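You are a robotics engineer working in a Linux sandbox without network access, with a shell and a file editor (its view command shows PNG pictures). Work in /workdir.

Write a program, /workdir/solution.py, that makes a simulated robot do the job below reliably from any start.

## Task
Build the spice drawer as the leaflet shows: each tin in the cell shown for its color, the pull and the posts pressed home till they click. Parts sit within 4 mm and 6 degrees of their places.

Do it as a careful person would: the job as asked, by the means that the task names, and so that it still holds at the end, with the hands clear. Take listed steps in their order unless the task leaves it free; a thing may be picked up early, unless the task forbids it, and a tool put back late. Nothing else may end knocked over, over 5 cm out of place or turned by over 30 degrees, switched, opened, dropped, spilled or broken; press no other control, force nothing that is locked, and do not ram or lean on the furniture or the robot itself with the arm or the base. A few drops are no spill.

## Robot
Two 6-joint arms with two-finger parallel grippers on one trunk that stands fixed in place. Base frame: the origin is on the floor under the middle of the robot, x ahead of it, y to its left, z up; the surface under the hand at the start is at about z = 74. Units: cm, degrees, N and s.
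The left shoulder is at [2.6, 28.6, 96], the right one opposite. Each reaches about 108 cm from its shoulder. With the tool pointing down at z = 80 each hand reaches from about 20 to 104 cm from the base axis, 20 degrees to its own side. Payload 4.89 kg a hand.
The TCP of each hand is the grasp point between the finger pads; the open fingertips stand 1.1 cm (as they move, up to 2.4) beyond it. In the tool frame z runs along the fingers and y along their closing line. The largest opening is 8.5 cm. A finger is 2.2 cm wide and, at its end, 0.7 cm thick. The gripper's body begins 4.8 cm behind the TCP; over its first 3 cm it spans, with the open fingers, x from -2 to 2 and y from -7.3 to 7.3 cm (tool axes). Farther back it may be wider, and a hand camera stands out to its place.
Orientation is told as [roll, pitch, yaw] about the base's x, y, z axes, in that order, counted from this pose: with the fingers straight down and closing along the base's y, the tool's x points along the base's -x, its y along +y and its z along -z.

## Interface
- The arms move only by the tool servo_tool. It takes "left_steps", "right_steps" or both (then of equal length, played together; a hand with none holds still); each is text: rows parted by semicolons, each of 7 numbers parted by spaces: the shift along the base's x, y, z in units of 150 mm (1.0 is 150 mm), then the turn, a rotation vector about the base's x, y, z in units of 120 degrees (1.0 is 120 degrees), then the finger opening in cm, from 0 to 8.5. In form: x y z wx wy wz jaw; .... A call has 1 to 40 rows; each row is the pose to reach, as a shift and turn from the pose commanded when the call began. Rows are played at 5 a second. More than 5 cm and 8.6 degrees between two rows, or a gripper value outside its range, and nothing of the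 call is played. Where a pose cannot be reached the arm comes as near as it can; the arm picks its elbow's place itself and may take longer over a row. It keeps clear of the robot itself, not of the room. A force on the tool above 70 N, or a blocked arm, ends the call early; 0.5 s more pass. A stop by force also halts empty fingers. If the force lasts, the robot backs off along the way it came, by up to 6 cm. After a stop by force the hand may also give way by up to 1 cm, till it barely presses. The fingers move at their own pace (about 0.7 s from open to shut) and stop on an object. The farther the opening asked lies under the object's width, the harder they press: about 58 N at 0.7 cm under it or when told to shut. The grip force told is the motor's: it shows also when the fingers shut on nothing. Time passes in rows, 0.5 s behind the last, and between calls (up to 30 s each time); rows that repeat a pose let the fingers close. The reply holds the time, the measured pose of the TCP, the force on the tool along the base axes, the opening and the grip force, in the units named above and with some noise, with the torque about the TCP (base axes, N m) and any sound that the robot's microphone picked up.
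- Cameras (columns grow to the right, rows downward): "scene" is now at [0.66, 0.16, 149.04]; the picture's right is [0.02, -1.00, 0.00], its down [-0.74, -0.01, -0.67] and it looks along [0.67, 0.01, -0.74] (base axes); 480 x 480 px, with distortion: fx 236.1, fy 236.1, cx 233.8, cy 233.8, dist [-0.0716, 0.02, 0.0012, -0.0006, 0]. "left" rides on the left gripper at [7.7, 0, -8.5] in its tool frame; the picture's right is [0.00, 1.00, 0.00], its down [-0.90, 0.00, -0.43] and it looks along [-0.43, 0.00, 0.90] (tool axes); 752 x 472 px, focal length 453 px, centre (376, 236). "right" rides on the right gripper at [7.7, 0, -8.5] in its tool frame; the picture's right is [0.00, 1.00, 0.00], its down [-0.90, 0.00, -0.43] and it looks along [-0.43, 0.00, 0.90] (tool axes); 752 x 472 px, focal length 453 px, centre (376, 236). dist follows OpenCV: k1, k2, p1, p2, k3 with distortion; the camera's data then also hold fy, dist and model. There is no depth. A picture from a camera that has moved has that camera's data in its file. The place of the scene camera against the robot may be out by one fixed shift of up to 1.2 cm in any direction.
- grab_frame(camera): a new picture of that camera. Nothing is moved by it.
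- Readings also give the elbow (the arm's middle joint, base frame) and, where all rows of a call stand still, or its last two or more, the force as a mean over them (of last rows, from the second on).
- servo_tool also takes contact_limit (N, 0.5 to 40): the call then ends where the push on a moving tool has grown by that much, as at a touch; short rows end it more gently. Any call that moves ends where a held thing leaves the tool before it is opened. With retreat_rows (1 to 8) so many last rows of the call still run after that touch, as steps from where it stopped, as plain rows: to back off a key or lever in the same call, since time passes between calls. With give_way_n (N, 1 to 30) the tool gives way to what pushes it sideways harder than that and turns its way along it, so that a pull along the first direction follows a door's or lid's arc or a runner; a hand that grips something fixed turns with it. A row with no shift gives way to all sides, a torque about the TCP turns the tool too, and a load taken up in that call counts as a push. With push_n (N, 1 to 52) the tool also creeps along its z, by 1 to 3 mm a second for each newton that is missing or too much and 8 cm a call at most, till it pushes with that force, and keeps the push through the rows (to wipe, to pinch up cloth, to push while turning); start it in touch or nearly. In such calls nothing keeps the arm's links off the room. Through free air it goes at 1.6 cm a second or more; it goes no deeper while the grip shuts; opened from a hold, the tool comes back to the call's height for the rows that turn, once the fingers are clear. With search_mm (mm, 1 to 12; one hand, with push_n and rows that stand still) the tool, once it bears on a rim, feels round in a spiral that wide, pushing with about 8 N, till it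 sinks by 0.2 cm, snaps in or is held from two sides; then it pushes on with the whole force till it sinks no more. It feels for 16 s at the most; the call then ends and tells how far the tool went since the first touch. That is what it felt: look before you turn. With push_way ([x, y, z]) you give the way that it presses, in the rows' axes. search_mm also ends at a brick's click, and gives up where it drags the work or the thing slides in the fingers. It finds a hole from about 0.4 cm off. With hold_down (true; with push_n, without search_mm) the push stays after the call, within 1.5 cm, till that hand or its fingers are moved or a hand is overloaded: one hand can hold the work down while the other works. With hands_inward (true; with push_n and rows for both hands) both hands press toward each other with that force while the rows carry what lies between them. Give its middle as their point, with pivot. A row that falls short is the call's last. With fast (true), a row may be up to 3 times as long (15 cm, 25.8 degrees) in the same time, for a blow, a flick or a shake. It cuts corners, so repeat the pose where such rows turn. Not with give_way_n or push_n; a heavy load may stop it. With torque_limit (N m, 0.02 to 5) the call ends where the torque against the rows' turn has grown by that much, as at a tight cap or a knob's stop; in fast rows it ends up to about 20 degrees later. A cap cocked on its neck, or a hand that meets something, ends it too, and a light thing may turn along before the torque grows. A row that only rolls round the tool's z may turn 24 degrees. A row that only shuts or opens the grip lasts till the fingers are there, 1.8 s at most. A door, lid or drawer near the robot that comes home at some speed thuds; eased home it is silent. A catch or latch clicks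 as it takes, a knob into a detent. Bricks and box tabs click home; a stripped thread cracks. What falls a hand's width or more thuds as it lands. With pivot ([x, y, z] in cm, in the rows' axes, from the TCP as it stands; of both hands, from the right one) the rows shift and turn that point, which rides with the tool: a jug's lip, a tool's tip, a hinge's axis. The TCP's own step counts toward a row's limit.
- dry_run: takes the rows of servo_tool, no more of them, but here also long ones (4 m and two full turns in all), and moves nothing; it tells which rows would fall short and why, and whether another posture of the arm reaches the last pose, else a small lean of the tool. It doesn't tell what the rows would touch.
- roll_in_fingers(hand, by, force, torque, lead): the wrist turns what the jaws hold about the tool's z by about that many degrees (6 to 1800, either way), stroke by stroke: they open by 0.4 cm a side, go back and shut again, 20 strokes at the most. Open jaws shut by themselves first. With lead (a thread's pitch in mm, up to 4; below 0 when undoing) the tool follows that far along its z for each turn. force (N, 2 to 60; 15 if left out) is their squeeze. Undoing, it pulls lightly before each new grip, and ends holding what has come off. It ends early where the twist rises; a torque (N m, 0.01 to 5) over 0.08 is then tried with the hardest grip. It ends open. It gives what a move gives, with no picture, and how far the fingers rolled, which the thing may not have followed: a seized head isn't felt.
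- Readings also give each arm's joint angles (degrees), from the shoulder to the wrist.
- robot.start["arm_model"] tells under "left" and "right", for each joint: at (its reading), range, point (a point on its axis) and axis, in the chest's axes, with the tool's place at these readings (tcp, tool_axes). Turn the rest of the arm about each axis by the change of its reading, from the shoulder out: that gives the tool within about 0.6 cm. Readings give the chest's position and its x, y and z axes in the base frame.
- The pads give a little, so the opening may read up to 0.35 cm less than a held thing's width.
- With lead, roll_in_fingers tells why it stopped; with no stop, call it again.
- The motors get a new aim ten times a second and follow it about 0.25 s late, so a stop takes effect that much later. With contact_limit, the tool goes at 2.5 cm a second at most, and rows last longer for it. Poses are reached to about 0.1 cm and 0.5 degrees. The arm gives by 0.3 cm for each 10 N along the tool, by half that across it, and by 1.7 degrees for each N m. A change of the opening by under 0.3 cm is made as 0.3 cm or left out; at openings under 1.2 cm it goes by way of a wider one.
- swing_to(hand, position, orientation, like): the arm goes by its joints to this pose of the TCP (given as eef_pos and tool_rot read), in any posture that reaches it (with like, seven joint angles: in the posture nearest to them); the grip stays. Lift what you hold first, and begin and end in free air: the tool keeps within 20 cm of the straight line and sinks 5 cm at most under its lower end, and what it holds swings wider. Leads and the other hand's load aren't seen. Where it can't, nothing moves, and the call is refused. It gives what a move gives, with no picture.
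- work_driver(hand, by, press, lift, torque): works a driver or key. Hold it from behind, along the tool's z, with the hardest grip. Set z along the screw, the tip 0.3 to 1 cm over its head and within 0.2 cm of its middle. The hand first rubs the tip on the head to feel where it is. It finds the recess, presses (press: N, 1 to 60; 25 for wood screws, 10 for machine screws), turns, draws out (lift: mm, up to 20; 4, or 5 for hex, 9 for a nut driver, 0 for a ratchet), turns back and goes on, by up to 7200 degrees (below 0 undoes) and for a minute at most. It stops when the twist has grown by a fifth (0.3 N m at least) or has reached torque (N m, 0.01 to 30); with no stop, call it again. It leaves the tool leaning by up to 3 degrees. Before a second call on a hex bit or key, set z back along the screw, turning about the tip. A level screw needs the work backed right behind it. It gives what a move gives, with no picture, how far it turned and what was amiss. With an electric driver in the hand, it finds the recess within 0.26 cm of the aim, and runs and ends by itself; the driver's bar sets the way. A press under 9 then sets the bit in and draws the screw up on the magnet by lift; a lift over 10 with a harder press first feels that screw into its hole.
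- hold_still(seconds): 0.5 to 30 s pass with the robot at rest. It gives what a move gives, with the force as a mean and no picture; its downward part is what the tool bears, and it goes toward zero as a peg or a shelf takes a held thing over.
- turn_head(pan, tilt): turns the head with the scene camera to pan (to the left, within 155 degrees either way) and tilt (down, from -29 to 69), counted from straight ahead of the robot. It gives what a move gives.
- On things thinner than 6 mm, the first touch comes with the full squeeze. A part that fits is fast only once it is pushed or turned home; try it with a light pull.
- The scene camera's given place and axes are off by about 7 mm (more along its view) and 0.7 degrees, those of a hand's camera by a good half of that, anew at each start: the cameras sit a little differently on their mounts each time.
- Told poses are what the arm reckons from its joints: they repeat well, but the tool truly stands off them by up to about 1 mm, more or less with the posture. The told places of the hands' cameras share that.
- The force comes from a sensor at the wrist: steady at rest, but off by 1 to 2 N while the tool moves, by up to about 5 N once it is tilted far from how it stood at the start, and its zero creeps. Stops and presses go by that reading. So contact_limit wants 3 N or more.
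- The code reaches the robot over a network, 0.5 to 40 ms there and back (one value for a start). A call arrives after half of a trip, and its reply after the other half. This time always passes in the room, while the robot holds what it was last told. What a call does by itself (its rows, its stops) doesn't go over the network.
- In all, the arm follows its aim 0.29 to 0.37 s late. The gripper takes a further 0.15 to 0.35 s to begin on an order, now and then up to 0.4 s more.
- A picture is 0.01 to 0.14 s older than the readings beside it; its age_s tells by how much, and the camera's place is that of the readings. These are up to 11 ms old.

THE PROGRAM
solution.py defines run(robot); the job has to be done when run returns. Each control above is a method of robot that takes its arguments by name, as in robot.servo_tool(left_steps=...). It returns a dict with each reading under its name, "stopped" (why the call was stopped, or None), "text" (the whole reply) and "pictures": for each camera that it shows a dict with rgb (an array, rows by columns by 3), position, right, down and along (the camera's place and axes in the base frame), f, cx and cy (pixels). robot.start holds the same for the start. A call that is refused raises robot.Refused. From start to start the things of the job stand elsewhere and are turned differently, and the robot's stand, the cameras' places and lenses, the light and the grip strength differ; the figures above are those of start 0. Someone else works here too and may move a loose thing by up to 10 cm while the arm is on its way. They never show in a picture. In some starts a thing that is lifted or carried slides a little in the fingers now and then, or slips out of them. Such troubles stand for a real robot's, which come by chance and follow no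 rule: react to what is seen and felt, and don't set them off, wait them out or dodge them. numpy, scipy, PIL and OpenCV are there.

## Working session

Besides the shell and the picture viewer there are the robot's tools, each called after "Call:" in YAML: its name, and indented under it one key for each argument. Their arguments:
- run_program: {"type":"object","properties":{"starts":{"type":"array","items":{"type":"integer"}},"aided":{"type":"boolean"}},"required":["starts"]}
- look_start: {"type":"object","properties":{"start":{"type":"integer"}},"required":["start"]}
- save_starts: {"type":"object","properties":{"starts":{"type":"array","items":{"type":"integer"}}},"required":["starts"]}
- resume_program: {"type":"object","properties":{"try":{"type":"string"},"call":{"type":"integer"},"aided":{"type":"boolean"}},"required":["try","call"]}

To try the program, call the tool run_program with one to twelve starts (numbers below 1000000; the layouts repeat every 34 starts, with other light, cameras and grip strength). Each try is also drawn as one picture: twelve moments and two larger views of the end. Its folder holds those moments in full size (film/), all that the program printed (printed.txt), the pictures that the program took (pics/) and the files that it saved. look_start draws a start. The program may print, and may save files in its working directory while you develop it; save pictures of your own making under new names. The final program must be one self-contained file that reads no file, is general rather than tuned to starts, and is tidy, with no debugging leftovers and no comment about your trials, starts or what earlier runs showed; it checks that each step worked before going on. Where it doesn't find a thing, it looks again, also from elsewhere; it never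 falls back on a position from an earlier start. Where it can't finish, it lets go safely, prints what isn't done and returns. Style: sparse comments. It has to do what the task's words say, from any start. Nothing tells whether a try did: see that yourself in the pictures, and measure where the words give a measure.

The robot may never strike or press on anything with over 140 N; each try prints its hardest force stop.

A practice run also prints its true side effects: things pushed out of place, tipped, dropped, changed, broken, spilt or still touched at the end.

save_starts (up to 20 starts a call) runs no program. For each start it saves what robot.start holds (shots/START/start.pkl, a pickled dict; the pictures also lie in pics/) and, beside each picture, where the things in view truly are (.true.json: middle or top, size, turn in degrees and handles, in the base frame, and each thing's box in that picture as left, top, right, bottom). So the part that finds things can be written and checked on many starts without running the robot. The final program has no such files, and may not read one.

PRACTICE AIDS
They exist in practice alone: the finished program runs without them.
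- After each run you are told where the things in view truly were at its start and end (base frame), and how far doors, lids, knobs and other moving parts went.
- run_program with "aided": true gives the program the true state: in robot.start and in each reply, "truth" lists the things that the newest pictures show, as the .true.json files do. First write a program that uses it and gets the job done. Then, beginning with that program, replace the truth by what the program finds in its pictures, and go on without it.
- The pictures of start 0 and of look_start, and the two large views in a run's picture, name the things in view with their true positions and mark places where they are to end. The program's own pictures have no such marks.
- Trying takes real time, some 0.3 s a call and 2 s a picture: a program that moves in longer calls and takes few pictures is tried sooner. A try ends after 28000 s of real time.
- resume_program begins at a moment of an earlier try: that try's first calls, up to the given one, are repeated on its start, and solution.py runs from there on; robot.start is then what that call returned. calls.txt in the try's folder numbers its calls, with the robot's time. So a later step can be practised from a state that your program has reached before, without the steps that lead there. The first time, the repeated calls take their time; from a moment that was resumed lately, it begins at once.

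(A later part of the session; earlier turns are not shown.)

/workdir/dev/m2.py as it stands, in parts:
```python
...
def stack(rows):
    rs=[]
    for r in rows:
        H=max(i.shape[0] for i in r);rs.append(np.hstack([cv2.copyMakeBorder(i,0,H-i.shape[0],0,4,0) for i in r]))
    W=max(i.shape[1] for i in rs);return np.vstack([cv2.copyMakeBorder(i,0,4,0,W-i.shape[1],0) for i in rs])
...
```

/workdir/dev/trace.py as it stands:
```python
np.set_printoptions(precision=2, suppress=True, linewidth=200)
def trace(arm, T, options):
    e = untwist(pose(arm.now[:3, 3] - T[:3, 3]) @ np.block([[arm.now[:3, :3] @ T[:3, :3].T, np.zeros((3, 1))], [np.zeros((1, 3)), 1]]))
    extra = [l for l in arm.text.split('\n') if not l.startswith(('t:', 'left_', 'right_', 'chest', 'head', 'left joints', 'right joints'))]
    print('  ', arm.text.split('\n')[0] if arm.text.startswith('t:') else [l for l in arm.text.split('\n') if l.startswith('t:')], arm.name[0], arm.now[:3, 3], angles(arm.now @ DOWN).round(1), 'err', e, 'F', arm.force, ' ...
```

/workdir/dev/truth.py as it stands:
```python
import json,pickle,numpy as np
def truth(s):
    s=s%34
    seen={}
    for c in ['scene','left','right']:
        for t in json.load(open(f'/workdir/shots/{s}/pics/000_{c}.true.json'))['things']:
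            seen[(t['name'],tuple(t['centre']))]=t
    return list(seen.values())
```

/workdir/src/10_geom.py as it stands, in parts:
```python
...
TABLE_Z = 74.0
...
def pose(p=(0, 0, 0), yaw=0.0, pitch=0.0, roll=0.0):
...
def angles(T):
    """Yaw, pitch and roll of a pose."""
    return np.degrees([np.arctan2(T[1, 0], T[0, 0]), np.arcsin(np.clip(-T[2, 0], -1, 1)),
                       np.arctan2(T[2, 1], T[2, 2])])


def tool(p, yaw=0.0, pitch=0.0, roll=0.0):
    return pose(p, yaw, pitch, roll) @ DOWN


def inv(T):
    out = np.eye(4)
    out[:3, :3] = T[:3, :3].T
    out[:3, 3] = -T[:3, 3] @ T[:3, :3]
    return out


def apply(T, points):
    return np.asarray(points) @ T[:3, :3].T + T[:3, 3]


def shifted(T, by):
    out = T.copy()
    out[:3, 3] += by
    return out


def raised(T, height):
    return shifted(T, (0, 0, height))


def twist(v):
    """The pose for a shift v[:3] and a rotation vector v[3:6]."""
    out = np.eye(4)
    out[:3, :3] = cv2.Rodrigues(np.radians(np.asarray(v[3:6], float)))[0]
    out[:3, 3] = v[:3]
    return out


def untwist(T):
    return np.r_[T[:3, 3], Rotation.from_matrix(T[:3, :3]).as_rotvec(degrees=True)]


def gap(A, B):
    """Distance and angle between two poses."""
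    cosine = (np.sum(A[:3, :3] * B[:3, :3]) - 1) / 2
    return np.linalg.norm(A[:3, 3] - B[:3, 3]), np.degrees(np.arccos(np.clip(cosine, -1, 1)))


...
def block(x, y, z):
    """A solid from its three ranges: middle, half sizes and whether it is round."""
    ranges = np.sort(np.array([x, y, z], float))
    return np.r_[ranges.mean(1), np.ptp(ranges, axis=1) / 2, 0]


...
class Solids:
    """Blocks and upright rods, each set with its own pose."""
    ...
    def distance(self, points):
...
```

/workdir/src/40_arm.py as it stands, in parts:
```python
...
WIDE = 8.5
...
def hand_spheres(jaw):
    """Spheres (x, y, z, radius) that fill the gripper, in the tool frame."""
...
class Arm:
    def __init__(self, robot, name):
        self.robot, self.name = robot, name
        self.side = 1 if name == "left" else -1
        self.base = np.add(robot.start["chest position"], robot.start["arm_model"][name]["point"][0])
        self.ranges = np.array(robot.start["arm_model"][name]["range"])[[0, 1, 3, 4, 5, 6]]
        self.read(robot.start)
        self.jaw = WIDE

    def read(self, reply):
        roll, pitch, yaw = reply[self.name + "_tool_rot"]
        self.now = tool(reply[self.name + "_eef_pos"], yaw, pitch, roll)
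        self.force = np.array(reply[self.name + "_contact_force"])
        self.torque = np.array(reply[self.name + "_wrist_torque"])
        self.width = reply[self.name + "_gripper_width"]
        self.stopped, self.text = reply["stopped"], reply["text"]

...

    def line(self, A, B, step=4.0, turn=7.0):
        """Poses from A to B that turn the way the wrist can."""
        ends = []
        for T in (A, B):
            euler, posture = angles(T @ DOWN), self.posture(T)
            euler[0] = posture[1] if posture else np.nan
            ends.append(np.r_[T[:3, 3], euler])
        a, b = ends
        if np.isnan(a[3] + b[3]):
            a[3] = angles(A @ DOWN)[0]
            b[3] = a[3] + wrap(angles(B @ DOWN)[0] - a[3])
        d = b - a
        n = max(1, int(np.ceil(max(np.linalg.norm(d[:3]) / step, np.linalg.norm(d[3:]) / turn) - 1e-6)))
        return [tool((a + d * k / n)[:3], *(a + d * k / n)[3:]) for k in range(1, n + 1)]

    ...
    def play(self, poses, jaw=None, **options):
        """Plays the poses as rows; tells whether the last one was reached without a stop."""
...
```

```bash
cd /workdir; python3 - <<'EOF'
import pickle
s=pickle.load(open('shots/8/start.pkl','rb'))
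print([k for k in s]); 
for c in s['pictures']: print(c,{k:(v if k!='rgb' else v.shape) for k,v in s['pictures'][c].items()})
print(s['arm_model']['right'])
EOF
cat runs/003_start8/pics/018_right.json; cat runs/003_start8/calls.txt | head -5 | cut -c1-200; ls runs/003_start8
```

```text
['stopped', 'text', 't', 'left_eef_pos', 'left_tool_rot', 'left_contact_force', 'left_wrist_torque', 'left_gripper_width', 'left_gripper_force', 'left_joint angles', 'left_elbow', 'right_eef_pos', 'right_tool_rot', 'right_contact_force', 'right_wrist_torque', 'right_gripper_width', 'right_gripper_force', 'right_joint angles', 'right_elbow', 'chest position', 'chest axes', 'head pan, tilt', 'pictures', 'arm_model']
scene {'position': array([4.0000e-02, 8.0000e-02, 1.4823e+02]), 'right': array([ 0.0091, -1.    ,  0.    ]), 'down': array([-0.7973, -0.0073, -0.6036]), 'along': array([ 0.6036,  0.0055, -0.7973]), 'f': 256.7, 'cx': 233.8, 'cy': 233.8, 'fy': 256.6, 'dist': array([-0.0716,  0.02  ,  0.0012, -0.0006,  0.    ]), 'model': 'radial', 'age_s': 0.039, 'rgb': (480, 480, 3)}
right {'position': array([ 43.63, -31.56, 111.94]), 'right': array([ 1.2e-03,  1.0e+00, -5.0e-04]), 'down': array([ 9.016e-01, -9.000e-04,  4.326e-01]), 'along': array([ 4.326e-01, -9.000e-04, -9.016e-01]), 'f': 452.7, 'cx': 376.0, 'cy': 236.0, 'age_s': 0.031, 'rgb': (472, 752, 3)}
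left {'position': array([ 61.89,  23.36, 110.6 ]), 'right': array([ 7.0e-04,  1.0e+00, -1.7e-03]), 'down': array([9.022e-01, 1.000e-04, 4.313e-01]), 'along': array([ 0.4313, -0.0018, -0.9022]), 'f': 452.7, 'cx': 376.0, 'cy': 236.0, 'age_s': 0.019, 'rgb': (472, 752, 3)}
{'at': [-3.84, -4.18, 0.0, 110.09, 105.95, 89.97, -3.83], 'range': [[-170.0, 170.0], [-95.0, 112.0], [0.0, 0.0], [2.0, 164.0], [-66.0, 273.0], [-170.0, 170.0], [-175.0, 175.0]], 'point': [[6.0, -42.0, 0.0], [6.92, -28.23, 0.0], [6.92, -28.23, 0.0], [2.95, -41.09, 42.39], [40.57, -43.62, 31.65], [41.42, -30.95, 31.65], [51.41, -31.61, 21.66]], 'axis': [[0.0, 0.0, 1.0], [0.067, 0.9978, 0.0], [0.0, 0.0, 0.0], [0.067, 0.9978, 0.0], [-0.067, -0.9978, 0.0], [-0.9978, 0.067, -0.0009], [0.001, 0.0005, -1.0]], 'slides': [False, False, False, False, False, False, False], 'tcp': [51.42, -31.61, 7.45], 'tool_axes': [[-1.0, 0.0002, -0.001], [0.0002, 1.0, 0.0005], [0.001, 0.0005, -1.0]]}
{"position": [62.22, 5.02, 108.5], "right": [0.0011, 1.0, -0.0011], "down": [0.9019, -0.0005, 0.4321], "along": [0.4321, -0.0015, -0.9019], "f": 452.7, "cx": 376.0, "cy": 236.0, "age_s": 0.042}1 1.7 s servo_tool
2 4.1 s servo_tool
3 4.1 s grab_frame
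4 6.4 s servo_tool
5 6.4 s grab_frame
calls.txt
film
film.png
pics
printed.txt
solution.py
```

```bash
cd /workdir; cat > src/30_vision.py <<'EOF'
# ---------------------------------------------------------------- cameras

def camera_pose(picture):
    u, _, v = np.linalg.svd(np.array([picture["right"], picture["down"], picture["along"]]).T)
    T = pose(picture["position"])
    T[:3, :3] = u @ v
    return T


def find_table(picture):
    """The pose of the green table top in a picture of the scene camera."""
    log = np.log(cv2.GaussianBlur(picture["rgb"].astype(np.float32), (0, 0), 1.0) + 6)
    green = log[..., 1] - 0.8 * log[..., 0] - 0.2 * log[..., 2]
    green = np.clip(green - np.median(green), -0.02, 0.12)
    grid = np.stack(np.broadcast_arrays(np.arange(20.0, 150)[:, None], np.arange(-110.0, 110), TABLE_Z), -1)
    k1, k2, p1, p2, k3 = picture["dist"]
    best = (-np.inf, None)
    for yaw in range(-80, 81):
        seen = apply(inv(camera_pose(picture)) @ pose(yaw=yaw), grid)
        x, y = np.moveaxis(seen[..., :2] / np.maximum(seen[..., 2:], 1), -1, 0)
        r2 = x * x + y * y
        gain = 1 + k1 * r2 + k2 * r2 ** 2 + k3 * r2 ** 3
        u = (x * gain + 2 * p1 * x * y + p2 * (r2 + 2 * x * x)) * picture["f"] + picture["cx"] - 0.5
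        v = (y * gain + p1 * (r2 + 2 * y * y) + 2 * p2 * x * y) * picture["fy"] + picture["cy"] - 0.5
        flat = cv2.remap(green, u.astype(np.float32), v.astype(np.float32), cv2.INTER_LINEAR)
        inner, top, outer = (cv2.boxFilter(flat, -1, (121 + d, 71 + d), normalize=False, borderType=cv2.BORDER_CONSTANT)
                             for d in (-12, 0, 12))
        score = 4.25 * top - 2 * inner - 2 * outer
        if score.max() > best[0]:
            best = score.max(), pose(yaw=yaw) @ pose(grid[np.unravel_index(score.argmax(), score.shape)])
    return best[1]


class Camera:
    """A hand's camera: its mount as told, and a correction (shift, turn, focal length in percent)."""

    def __init__(self, start, name):
        model = start["arm_model"][name]
        hand = pose(np.add(start["chest position"], model["tcp"]))
        hand[:3, :3] = Rotation.from_matrix(np.transpose(model["tool_axes"])).as_matrix()
        self.name = name
        self.mount = inv(hand) @ camera_pose(start["pictures"][name])
        self.error = np.zeros(7)
EOF
cat > src/50_plan.py <<'EOF'
# ---------------------------------------------------------------- planning

LOOK_TILTS = [(pitch, roll) for pitch in (20, 10, 0, -12, -25, -40) for roll in (0, -12, 12, -25, 25, -38, 38)]


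class Planner:
    """Judges poses of one arm, with the points of what it holds (tool frame), and finds ways between them."""

    def __init__(self, arm, other, walls, things, load=np.zeros((0, 3))):
        self.arm, self.walls, self.things = arm, Solids(walls), Solids(things)
        self.load = np.c_[load, np.zeros(len(load))]
        self.other = np.zeros((0, 4)) if other is None else other.spheres()

    def room(self, T, jaw):
        """The room left to walls and the other arm, and that to loose things."""
        posture = self.arm.posture(T)
        if posture is None:
            return -np.inf, -np.inf
        spare, _, links = posture
        hand = np.r_[hand_spheres(jaw), self.load]
        body = np.r_[np.c_[apply(T, hand[:, :3]), hand[:, 3]], links]
        points, radii = body[:, :3], body[:, 3]
        apart = np.linalg.norm(points[:, None] - self.other[:, :3], axis=2) - radii[:, None] - self.other[:, 3]
        fixed = min(spare - 1.0, (self.walls.distance(points) - radii).min(), apart.min(initial=np.inf) - 4)
        slack = np.where(radii > 1.5, 0.6, 0)
        return fixed, (self.things.distance(points) - radii - slack).min()

    def free(self, T, jaw, margin=0.0):
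        fixed, loose = self.room(T, jaw)
        return fixed >= 0 and loose >= margin

    def through(self, stops, jaw, least):
        path, at = [], self.arm.now
        for stop in stops:
            if max(gap(at, stop)) > 0.05:
                path += self.arm.line(at, stop, 4.6, 8.0)
            at = stop
        for before, T in zip([self.arm.now] + path, path):
            for k in (0.5, 1):
                if np.any(np.less(self.room(blend(before, T, k), jaw), least)):
                    return None
        return path or [at]

    def route(self, goal, jaw, margin=2.0):
        """Poses from where the arm stands to the goal, as low as there is room, or None."""
        start = self.arm.now
        ends = np.array([self.room(start, jaw), self.room(goal, jaw)])
        if ends[1, 0] < -0.3:
            return None
        if not np.isfinite(ends[0, 0]):
            return self.arm.line(start, goal)
        least = np.minimum(ends.min(0) - 0.15, (0, margin))
        path = self.through([goal], jaw, least)
        random = np.random.default_rng(0)
        floor = min(start[2, 3], goal[2, 3])
        for k in range(260):
            if path:
                break
            height = floor + (3 + 3 * k if k < 7 else random.uniform(5, 24))
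            stops = [raised(T, max(0, height - T[2, 3])) for T in (start, goal)]
            if k >= 7:
                yaws = sorted(self.arm.posture(T)[1] for T in (start, goal))
                heading, reach = np.radians(random.uniform(-15, 70)) * -self.arm.side, random.uniform(45, 78)
                place = self.arm.base + reach * np.array([np.cos(heading), np.sin(heading), 0])
                if k % 2:
                    place = (place + start[:3, 3] + goal[:3, 3]) / 3
                stops = [raised(T, random.uniform(0, 1) ** 0.5 * (S[2, 3] - T[2, 3])) for T, S in zip((start, goal), stops)]
                stops.insert(1, tool((*place[:2], height), random.uniform(yaws[0] - 15, yaws[1] + 15)))
                if any(self.arm.posture(T) is None for T in stops):
                    continue
            path = self.through(stops + [goal], jaw, least)
        return path

    def viewpoints(self, target, distance, yaw, sight=None, spread=(0, -25, 25, -55, 55, -90, 90, -130, 130)):
        """Free tool poses that aim the camera at the target, the best first; sight is the way to look along."""
        mount = self.arm.camera.mount
        sight = (0, 0, -1) if sight is None else sight
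        choices = []
        for turn, (pitch, roll) in itertools.product(spread, LOOK_TILTS):
            T = tool((0, 0, 0), yaw + turn, pitch, roll)
            eye = T @ mount
            off = np.degrees(np.arccos(np.clip(eye[:3, 2] @ sight, -1, 1)))
            cost = off + 0.3 * abs(turn) + 0.5 * abs(pitch) + 0.3 * abs(roll)
            choices.append((cost, shifted(T, target - distance * eye[:3, 2] - eye[:3, 3])))
        return (T for _, T in sorted(choices, key=lambda c: c[0]) if self.free(T, WIDE, 2.5))
EOF
python3 - <<'EOF'
import re
p='/workdir/src/10_geom.py';s=open(p).read()
s=s.replace('''def gap(A, B):''','''def blend(A, B, k):
    return B if k == 1 else A @ twist(k * untwist(inv(A) @ B))


def gap(A, B):''')
s=s.replace("Rotation.from_matrix(T[:3, :3]).as_rotvec(degrees=True)]","np.degrees(cv2.Rodrigues(T[:3, :3])[0][:, 0])]")
open(p,'w').write(s)
p='/workdir/src/40_arm.py';s=open(p).read()
s=s.replace('''        self.read(robot.start)
''','''        self.camera = Camera(robot.start, name)
        self.read(robot.start)
''')
s=s.replace('''    def line(self''','''    def spheres(self):
        hand, posture = hand_spheres(self.jaw), self.posture(self.now)
        hand = np.c_[apply(self.now, hand[:, :3]), hand[:, 3]][hand[:, 3] > 0.5]
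        return np.r_[hand, posture[2]] if posture else hand

    def line(self''')
open(p,'w').write(s)
EOF
cat > dev/exp3.py <<'EOF'
import json,time
def run(robot):
    L,R=Arm(robot,'left'),Arm(robot,'right')
    table=find_table(robot.start['pictures']['scene']);ty=angles(table)[0]
    print('table',table[:3,3],ty)
    walls=[(table,[block((-35,35),(-60,60),(-4,0)),block((-150,60),(-61.5,-90),(-74,150)),block((36,70),(-90,150),(-74,150))]),
           (table@pose((12,0,0),0,30),[block((0,3),(-60,60),(0,32))]),(np.eye(4),[block((-10,21),(-57,57),(0,81))])]
    things=[(table,[block((-35,35),(-60,60),(0,13))])]
    other={L:R,R:L};log=[]
    def go(arm,poses,things):
        P=Planner(arm,other[arm],walls,things)
        for T in itertools.islice(poses(P),4):
            path=P.route(T,WIDE)
            if path: return arm.play(path+[T],WIDE)
        return False
    def park(arm):
        c=[tool((x,arm.side*y,z),w*arm.side) for x,y,z in ((42,42,106),(45,30,106),(40,20,106)) for w in (0,-30,30,-60,60)]
        print('park',go(arm,lambda P:(T for T in c if P.free(T,WIDE,2)),things))
    def look(arm,tag,poses,things=things):
        t=time.process_time()
        ok=go(arm,poses,things);print(tag,arm.name,ok,round(time.process_time()-t,2))
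        if ok: robot.grab_frame(camera=arm.name);log.append(tag)
        return ok
    grid=[(-14,-42),(10,-42),(10,-14),(-14,-14),(-14,14),(10,14),(10,42),(-14,42)]
    box=[t for t in robot.start['truth'] if 'box' in t['name']][0];B=np.array(box['centre']);B[2]=80
    todo=list(grid)
    for arm in (R,L):
        park(other[arm])
        for g in list(todo):
            p=apply(table,(*g,2))
            if (arm is L or p[1]<0) and look(arm,'survey',lambda P:P.viewpoints(p,42,ty)): todo.remove(g)
        if arm is R:
            look(arm,'leaflet',lambda P:P.viewpoints(apply(table,(18,0,9)),36,ty,table[:3,:3]@(0.866,0,-0.5)))
        head=np.degrees(np.arctan2(*(B-arm.base)[1::-1]))
        near=[(table,[block((-35,35),(-60,60),(0,13))])]
        for turn,d in ((-120,30),(-45,34),(45,26),(120,30))[::-arm.side]:
            look(arm,'box',lambda P:P.viewpoints(B,d,head+turn,None,(0,-15,15,-30,30)),near)
    print('todo',todo)
    json.dump(dict(log=log,table=table.tolist()),open('log.json','w'))
EOF
cat > build.sh <<'EOF'
#!/bin/bash
# usage: build.sh extra-files...
cd /workdir
for f in src/*.py "$@"; do cat $f; echo; echo; done | python3 -c "import sys;print(sys.stdin.read().rstrip())" > solution.py
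EOF
chmod +x build.sh; ./build.sh dev/trace.py dev/exp3.py
cat > dev/fake.py <<'EOF'
import sys,pickle,numpy as np
sys.path.insert(0,'/workdir');sys.path.insert(0,'/workdir/dev')
from truth import truth
import solution as S
from scipy.spatial.transform import Rotation
class Fake:
    def __init__(s,n):
        s.start=pickle.load(open(f'/workdir/shots/{n}/start.pkl','rb'));s.start['truth']=truth(n);s.r=dict(s.start);s.t=0
    def servo_tool(s,**k):
        for h in ('left','right'):
            if h+'_steps' in k:
                rows=[np.array(r.split(),float) for r in k[h+'_steps'].split(';')];v=rows[-1];s.t+=.2*len(rows)+.5
                ro,pi,ya=s.r[h+'_tool_rot'];T=S.tool(s.r[h+'_eef_pos'],ya,pi,ro)
                T[:3,3]+=v[:3]*15;T[:3,:3]=Rotation.from_rotvec(v[3:6]*120,degrees=True).as_matrix()@T[:3,:3]
                s.r[h+'_eef_pos']=T[:3,3];s.r[h+'_tool_rot']=S.angles(T@S.DOWN)[::-1];s.r['text']='t: %.1f'%s.t
        return s.r
    def grab_frame(s,camera): return s.start
if __name__=='__main__':
    import os;os.chdir('/workdir/tmp')
    for n in map(int,sys.argv[1:]): print('=====',n);S.run(Fake(n))
EOF
python3 dev/fake.py 8 19 | cut -c1-110
```

```text
===== 8
table [85.  2. 74.] 0.0
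   t: 2.3 l [ 42.  42. 106.] [ 0. -0.  0.] err [0. 0. 0. 0. 0. 0.] F [0. 0. 0.] M [0. 0. 0.] w 8.51   
park True
   t: 4.0 r [ 71.34 -40.   107.16] [ 0. 20.  0.] err [ 0. -0. -0.  0.  0.  0.] F [0. 0. 0.] M [0. 0. 0.] w 8.5
survey right True 0.02
   t: 5.3 r [ 84.66 -40.   105.4 ] [ 0. -0.  0.] err [ 0. -0. -0.  0.  0.  0.] F [0. 0. 0.] M [0. 0. 0.] w 8.5
survey right True 0.02
   t: 7.4 r [ 84.66 -12.   105.4 ] [ 0. -0.  0.] err [ 0.  0. -0.  0.  0.  0.] F [0. 0. 0.] M [0. 0. 0.] w 8.5
survey right True 0.02
   t: 8.7 r [ 71.34 -12.   107.16] [ 0. 20.  0.] err [ 0.  0. -0.  0.  0.  0.] F [0. 0. 0.] M [0. 0. 0.] w 8.5
survey right True 0.02
   t: 10.6 r [ 85.84   1.99 101.46] [  0. -25.   0.] err [ 0. -0.  0.  0.  0.  0.] F [0. 0. 0.] M [0. 0. 0.] w
leaflet right True 0.02
   t: 13.7 r [69.75  3.4  99.22] [-83.6  20.    0. ] err [0. 0. 0. 0. 0. 0.] F [0. 0. 0.] M [0. 0. 0.] w 8.51 
box right True 0.02
   t: 16.0 r [ 70.62   4.45 103.2 ] [-23.6  20.    0. ] err [-0. -0.  0.  0.  0.  0.] F [0. 0. 0.] M [0. 0. 0.
box right True 0.02
   t: 20.9 r [69.9   6.77 95.24] [81.4 20.  -0. ] err [0. 0. 0. 0. 0. 0.] F [0. 0. 0.] M [0. 0. 0.] w 8.51   
box right True 0.1
   t: 23.6 r [68.23  5.51 99.22] [156.4  20.   -0. ] err [ 0. -0.  0.  0.  0.  0.] F [0. 0. 0.] M [0. 0. 0.] w
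box right True 0.02
   t: 28.3 r [ 42. -42. 106.] [ 0. -0. -0.] err [-0.  0.  0.  0.  0.  0.] F [0. 0. 0.] M [0. 0. 0.] w 8.51   
park True
   t: 30.8 l [ 71.21  15.98 107.37] [ 0. 20.  0.] err [-0. -0. -0.  0.  0.  0.] F [0. 0. 0.] M [0. 0. 0.] w 8.
survey left True 0.02
   t: 32.1 l [ 84.47  15.98 105.55] [ 0. -0.  0.] err [ 0. -0.  0.  0.  0.  0.] F [0. 0. 0.] M [0. 0. 0.] w 8.
survey left True 0.02
   t: 34.2 l [ 84.47  43.98 105.55] [ 0. -0.  0.] err [ 0. -0.  0.  0.  0.  0.] F [0. 0. 0.] M [0. 0. 0.] w 8.
survey left True 0.02
   t: 35.5 l [ 71.21  43.98 107.37] [ 0. 20.  0.] err [-0. -0. -0.  0.  0.  0.] F [0. 0. 0.] M [0. 0. 0.] w 8.
survey left True 0.01
   t: 38.6 l [69.64  6.28 99.42] [89.7 20.   0. ] err [ 0.  0. -0.  0.  0.  0.] F [0. 0. 0.] M [0. 0. 0.] w 8.
box left True 0.02
   t: 41.3 l [71.32  5.31 95.44] [14.7 20.   0. ] err [-0.  0.  0.  0.  0.  0.] F [0. 0. 0.] M [0. 0. 0.] w 8.
box left True 0.02
   t: 44.4 l [ 69.82   3.94 103.4 ] [-75.3  20.    0. ] err [-0.  0. -0.  0.  0.  0.] F [0. 0. 0.] M [0. 0. 0.
box left True 0.02
   t: 47.1 l [68.38  4.25 99.42] [-150.3   20.     0. ] err [-0. -0. -0.  0.  0.  0.] F [0. 0. 0.] M [0. 0. 0.
box left True 0.02
todo []
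===== 19
table [ 66.93 -54.92  74.  ] -46.0
   t: 2.9 l [ 42.  42. 106.] [ 0. -0.  0.] err [0. 0. 0. 0. 0. 0.] F [0. 0. 0.] M [0. 0. 0.] w 8.51   
park True
   t: 5.0 r [ 27.11 -74.27 107.28] [-46.  20.  -0.] err [-0.  0. -0.  0.  0.  0.] F [0. 0. 0.] M [0. 0. 0.] w 
survey right True 0.02
   t: 6.9 r [ 43.79 -91.53 107.28] [-46.  20.  -0.] err [ 0. -0. -0.  0.  0.  0.] F [0. 0. 0.] M [0. 0. 0.] w 
survey right True 0.02
   t: 9.0 r [ 63.93 -72.08 107.28] [-46.  20.  -0.] err [-0.  0. -0.  0.  0.  0.] F [0. 0. 0.] M [0. 0. 0.] w 
survey right True 0.02
   t: 10.9 r [ 47.26 -54.82 107.28] [-46.  20.  -0.] err [-0. -0. -0.  0.  0.  0.] F [0. 0. 0.] M [0. 0. 0.] w
survey right True 0.02
   t: 13.0 r [ 67.4  -35.37 107.28] [-46.  20.  -0.] err [ 0. -0. -0.  0.  0.  0.] F [0. 0. 0.] M [0. 0. 0.] w
survey right True 0.02
   t: 14.7 r [ 80.29 -48.72 106.85] [-46.  10.  -0.] err [ 0.  0. -0.  0.  0.  0.] F [0. 0. 0.] M [0. 0. 0.] w
survey right True 0.02
   t: 16.4 r [ 92.36 -29.73 104.82] [-46.   0.  12.] err [-0. -0.  0.  0.  0.  0.] F [0. 0. 0.] M [0. 0. 0.] w
survey right True 0.02
   t: 18.3 r [ 80.1   -8.21 105.48] [-46.   0.  -0.] err [-0.  0.  0.  0.  0.  0.] F [0. 0. 0.] M [0. 0. 0.] w
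survey right True 0.02
   t: 21.2 r [ 67.35 -55.47 101.48] [-46. -25.  -0.] err [ 0. -0.  0.  0.  0.  0.] F [0. 0. 0.] M [0. 0. 0.] w
leaflet right True 0.02
   t: 24.1 r [ 52.51 -44.05  99.33] [-121.1   20.     0. ] err [ 0. -0. -0.  0.  0.  0.] F [0. 0. 0.] M [0. 0.
box right True 0.02
   t: 26.8 r [ 53.94 -43.69 103.31] [-46.1  20.    0. ] err [-0.  0.  0.  0.  0.  0.] F [0. 0. 0.] M [0. 0. 0.
box right True 0.02
   t: 29.9 r [ 54.63 -41.73  95.35] [43.9 20.   0. ] err [ 0. -0. -0.  0.  0.  0.] F [0. 0. 0.] M [0. 0. 0.] w
box right True 0.02
   t: 32.6 r [ 52.7  -41.64  99.33] [118.9  20.    0. ] err [-0. -0. -0.  0.  0.  0.] F [0. 0. 0.] M [0. 0. 0.
box right True 0.02
   t: 36.5 r [ 42. -42. 106.] [ 0. -0.  0.] err [-0.  0.  0.  0.  0.  0.] F [0. 0. 0.] M [0. 0. 0.] w 8.51   
park True
   t: 40.6 l [ 45.36 -33.98  95.38] [ 29.1  10.  -38. ] err [-0.  0. -0.  0.  0.  0.] F [0. 0. 0.] M [0. 0. 0.
box left True 0.05
   t: 42.9 l [ 53.63 -35.5   93.67] [-30.9   0.  -25. ] err [ 0. -0.  0.  0.  0.  0.] F [0. 0. 0.] M [0. 0. 0.
box left True 1.86
   t: 49.4 l [ 56.56 -31.92 100.44] [-105.9  -12.     0. ] err [-0.  0.  0.  0.  0.  0.] F [0. 0. 0.] M [0. 0.
box left True 0.17
   t: 52.3 l [ 55.61 -35.13  97.71] [179.1  10.   25. ] err [-0.  0. -0.  0.  0.  0.] F [0. 0. 0.] M [0. 0. 0.
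box left True 0.03
todo []
```

```bash
cd /workdir; cat >> dev/exp3.py <<'EOF'
    print('\n'*3+'.'*2500)
EOF
sed -i "s/print('\\\\n'\*3+'.'\*2500)/pass/" dev/exp3.py; cat > dev/quiet.py <<'EOF'
import builtins
_log=open('log.txt','w')
def print(*a,**k):
    builtins.print(*a,file=_log,flush=True)
EOF
./build.sh dev/quiet.py dev/trace.py dev/exp3.py; tail -3 solution.py
```

```text
    print('todo',todo)
    json.dump(dict(log=log,table=table.tolist()),open('log.json','w'))
    pass
```

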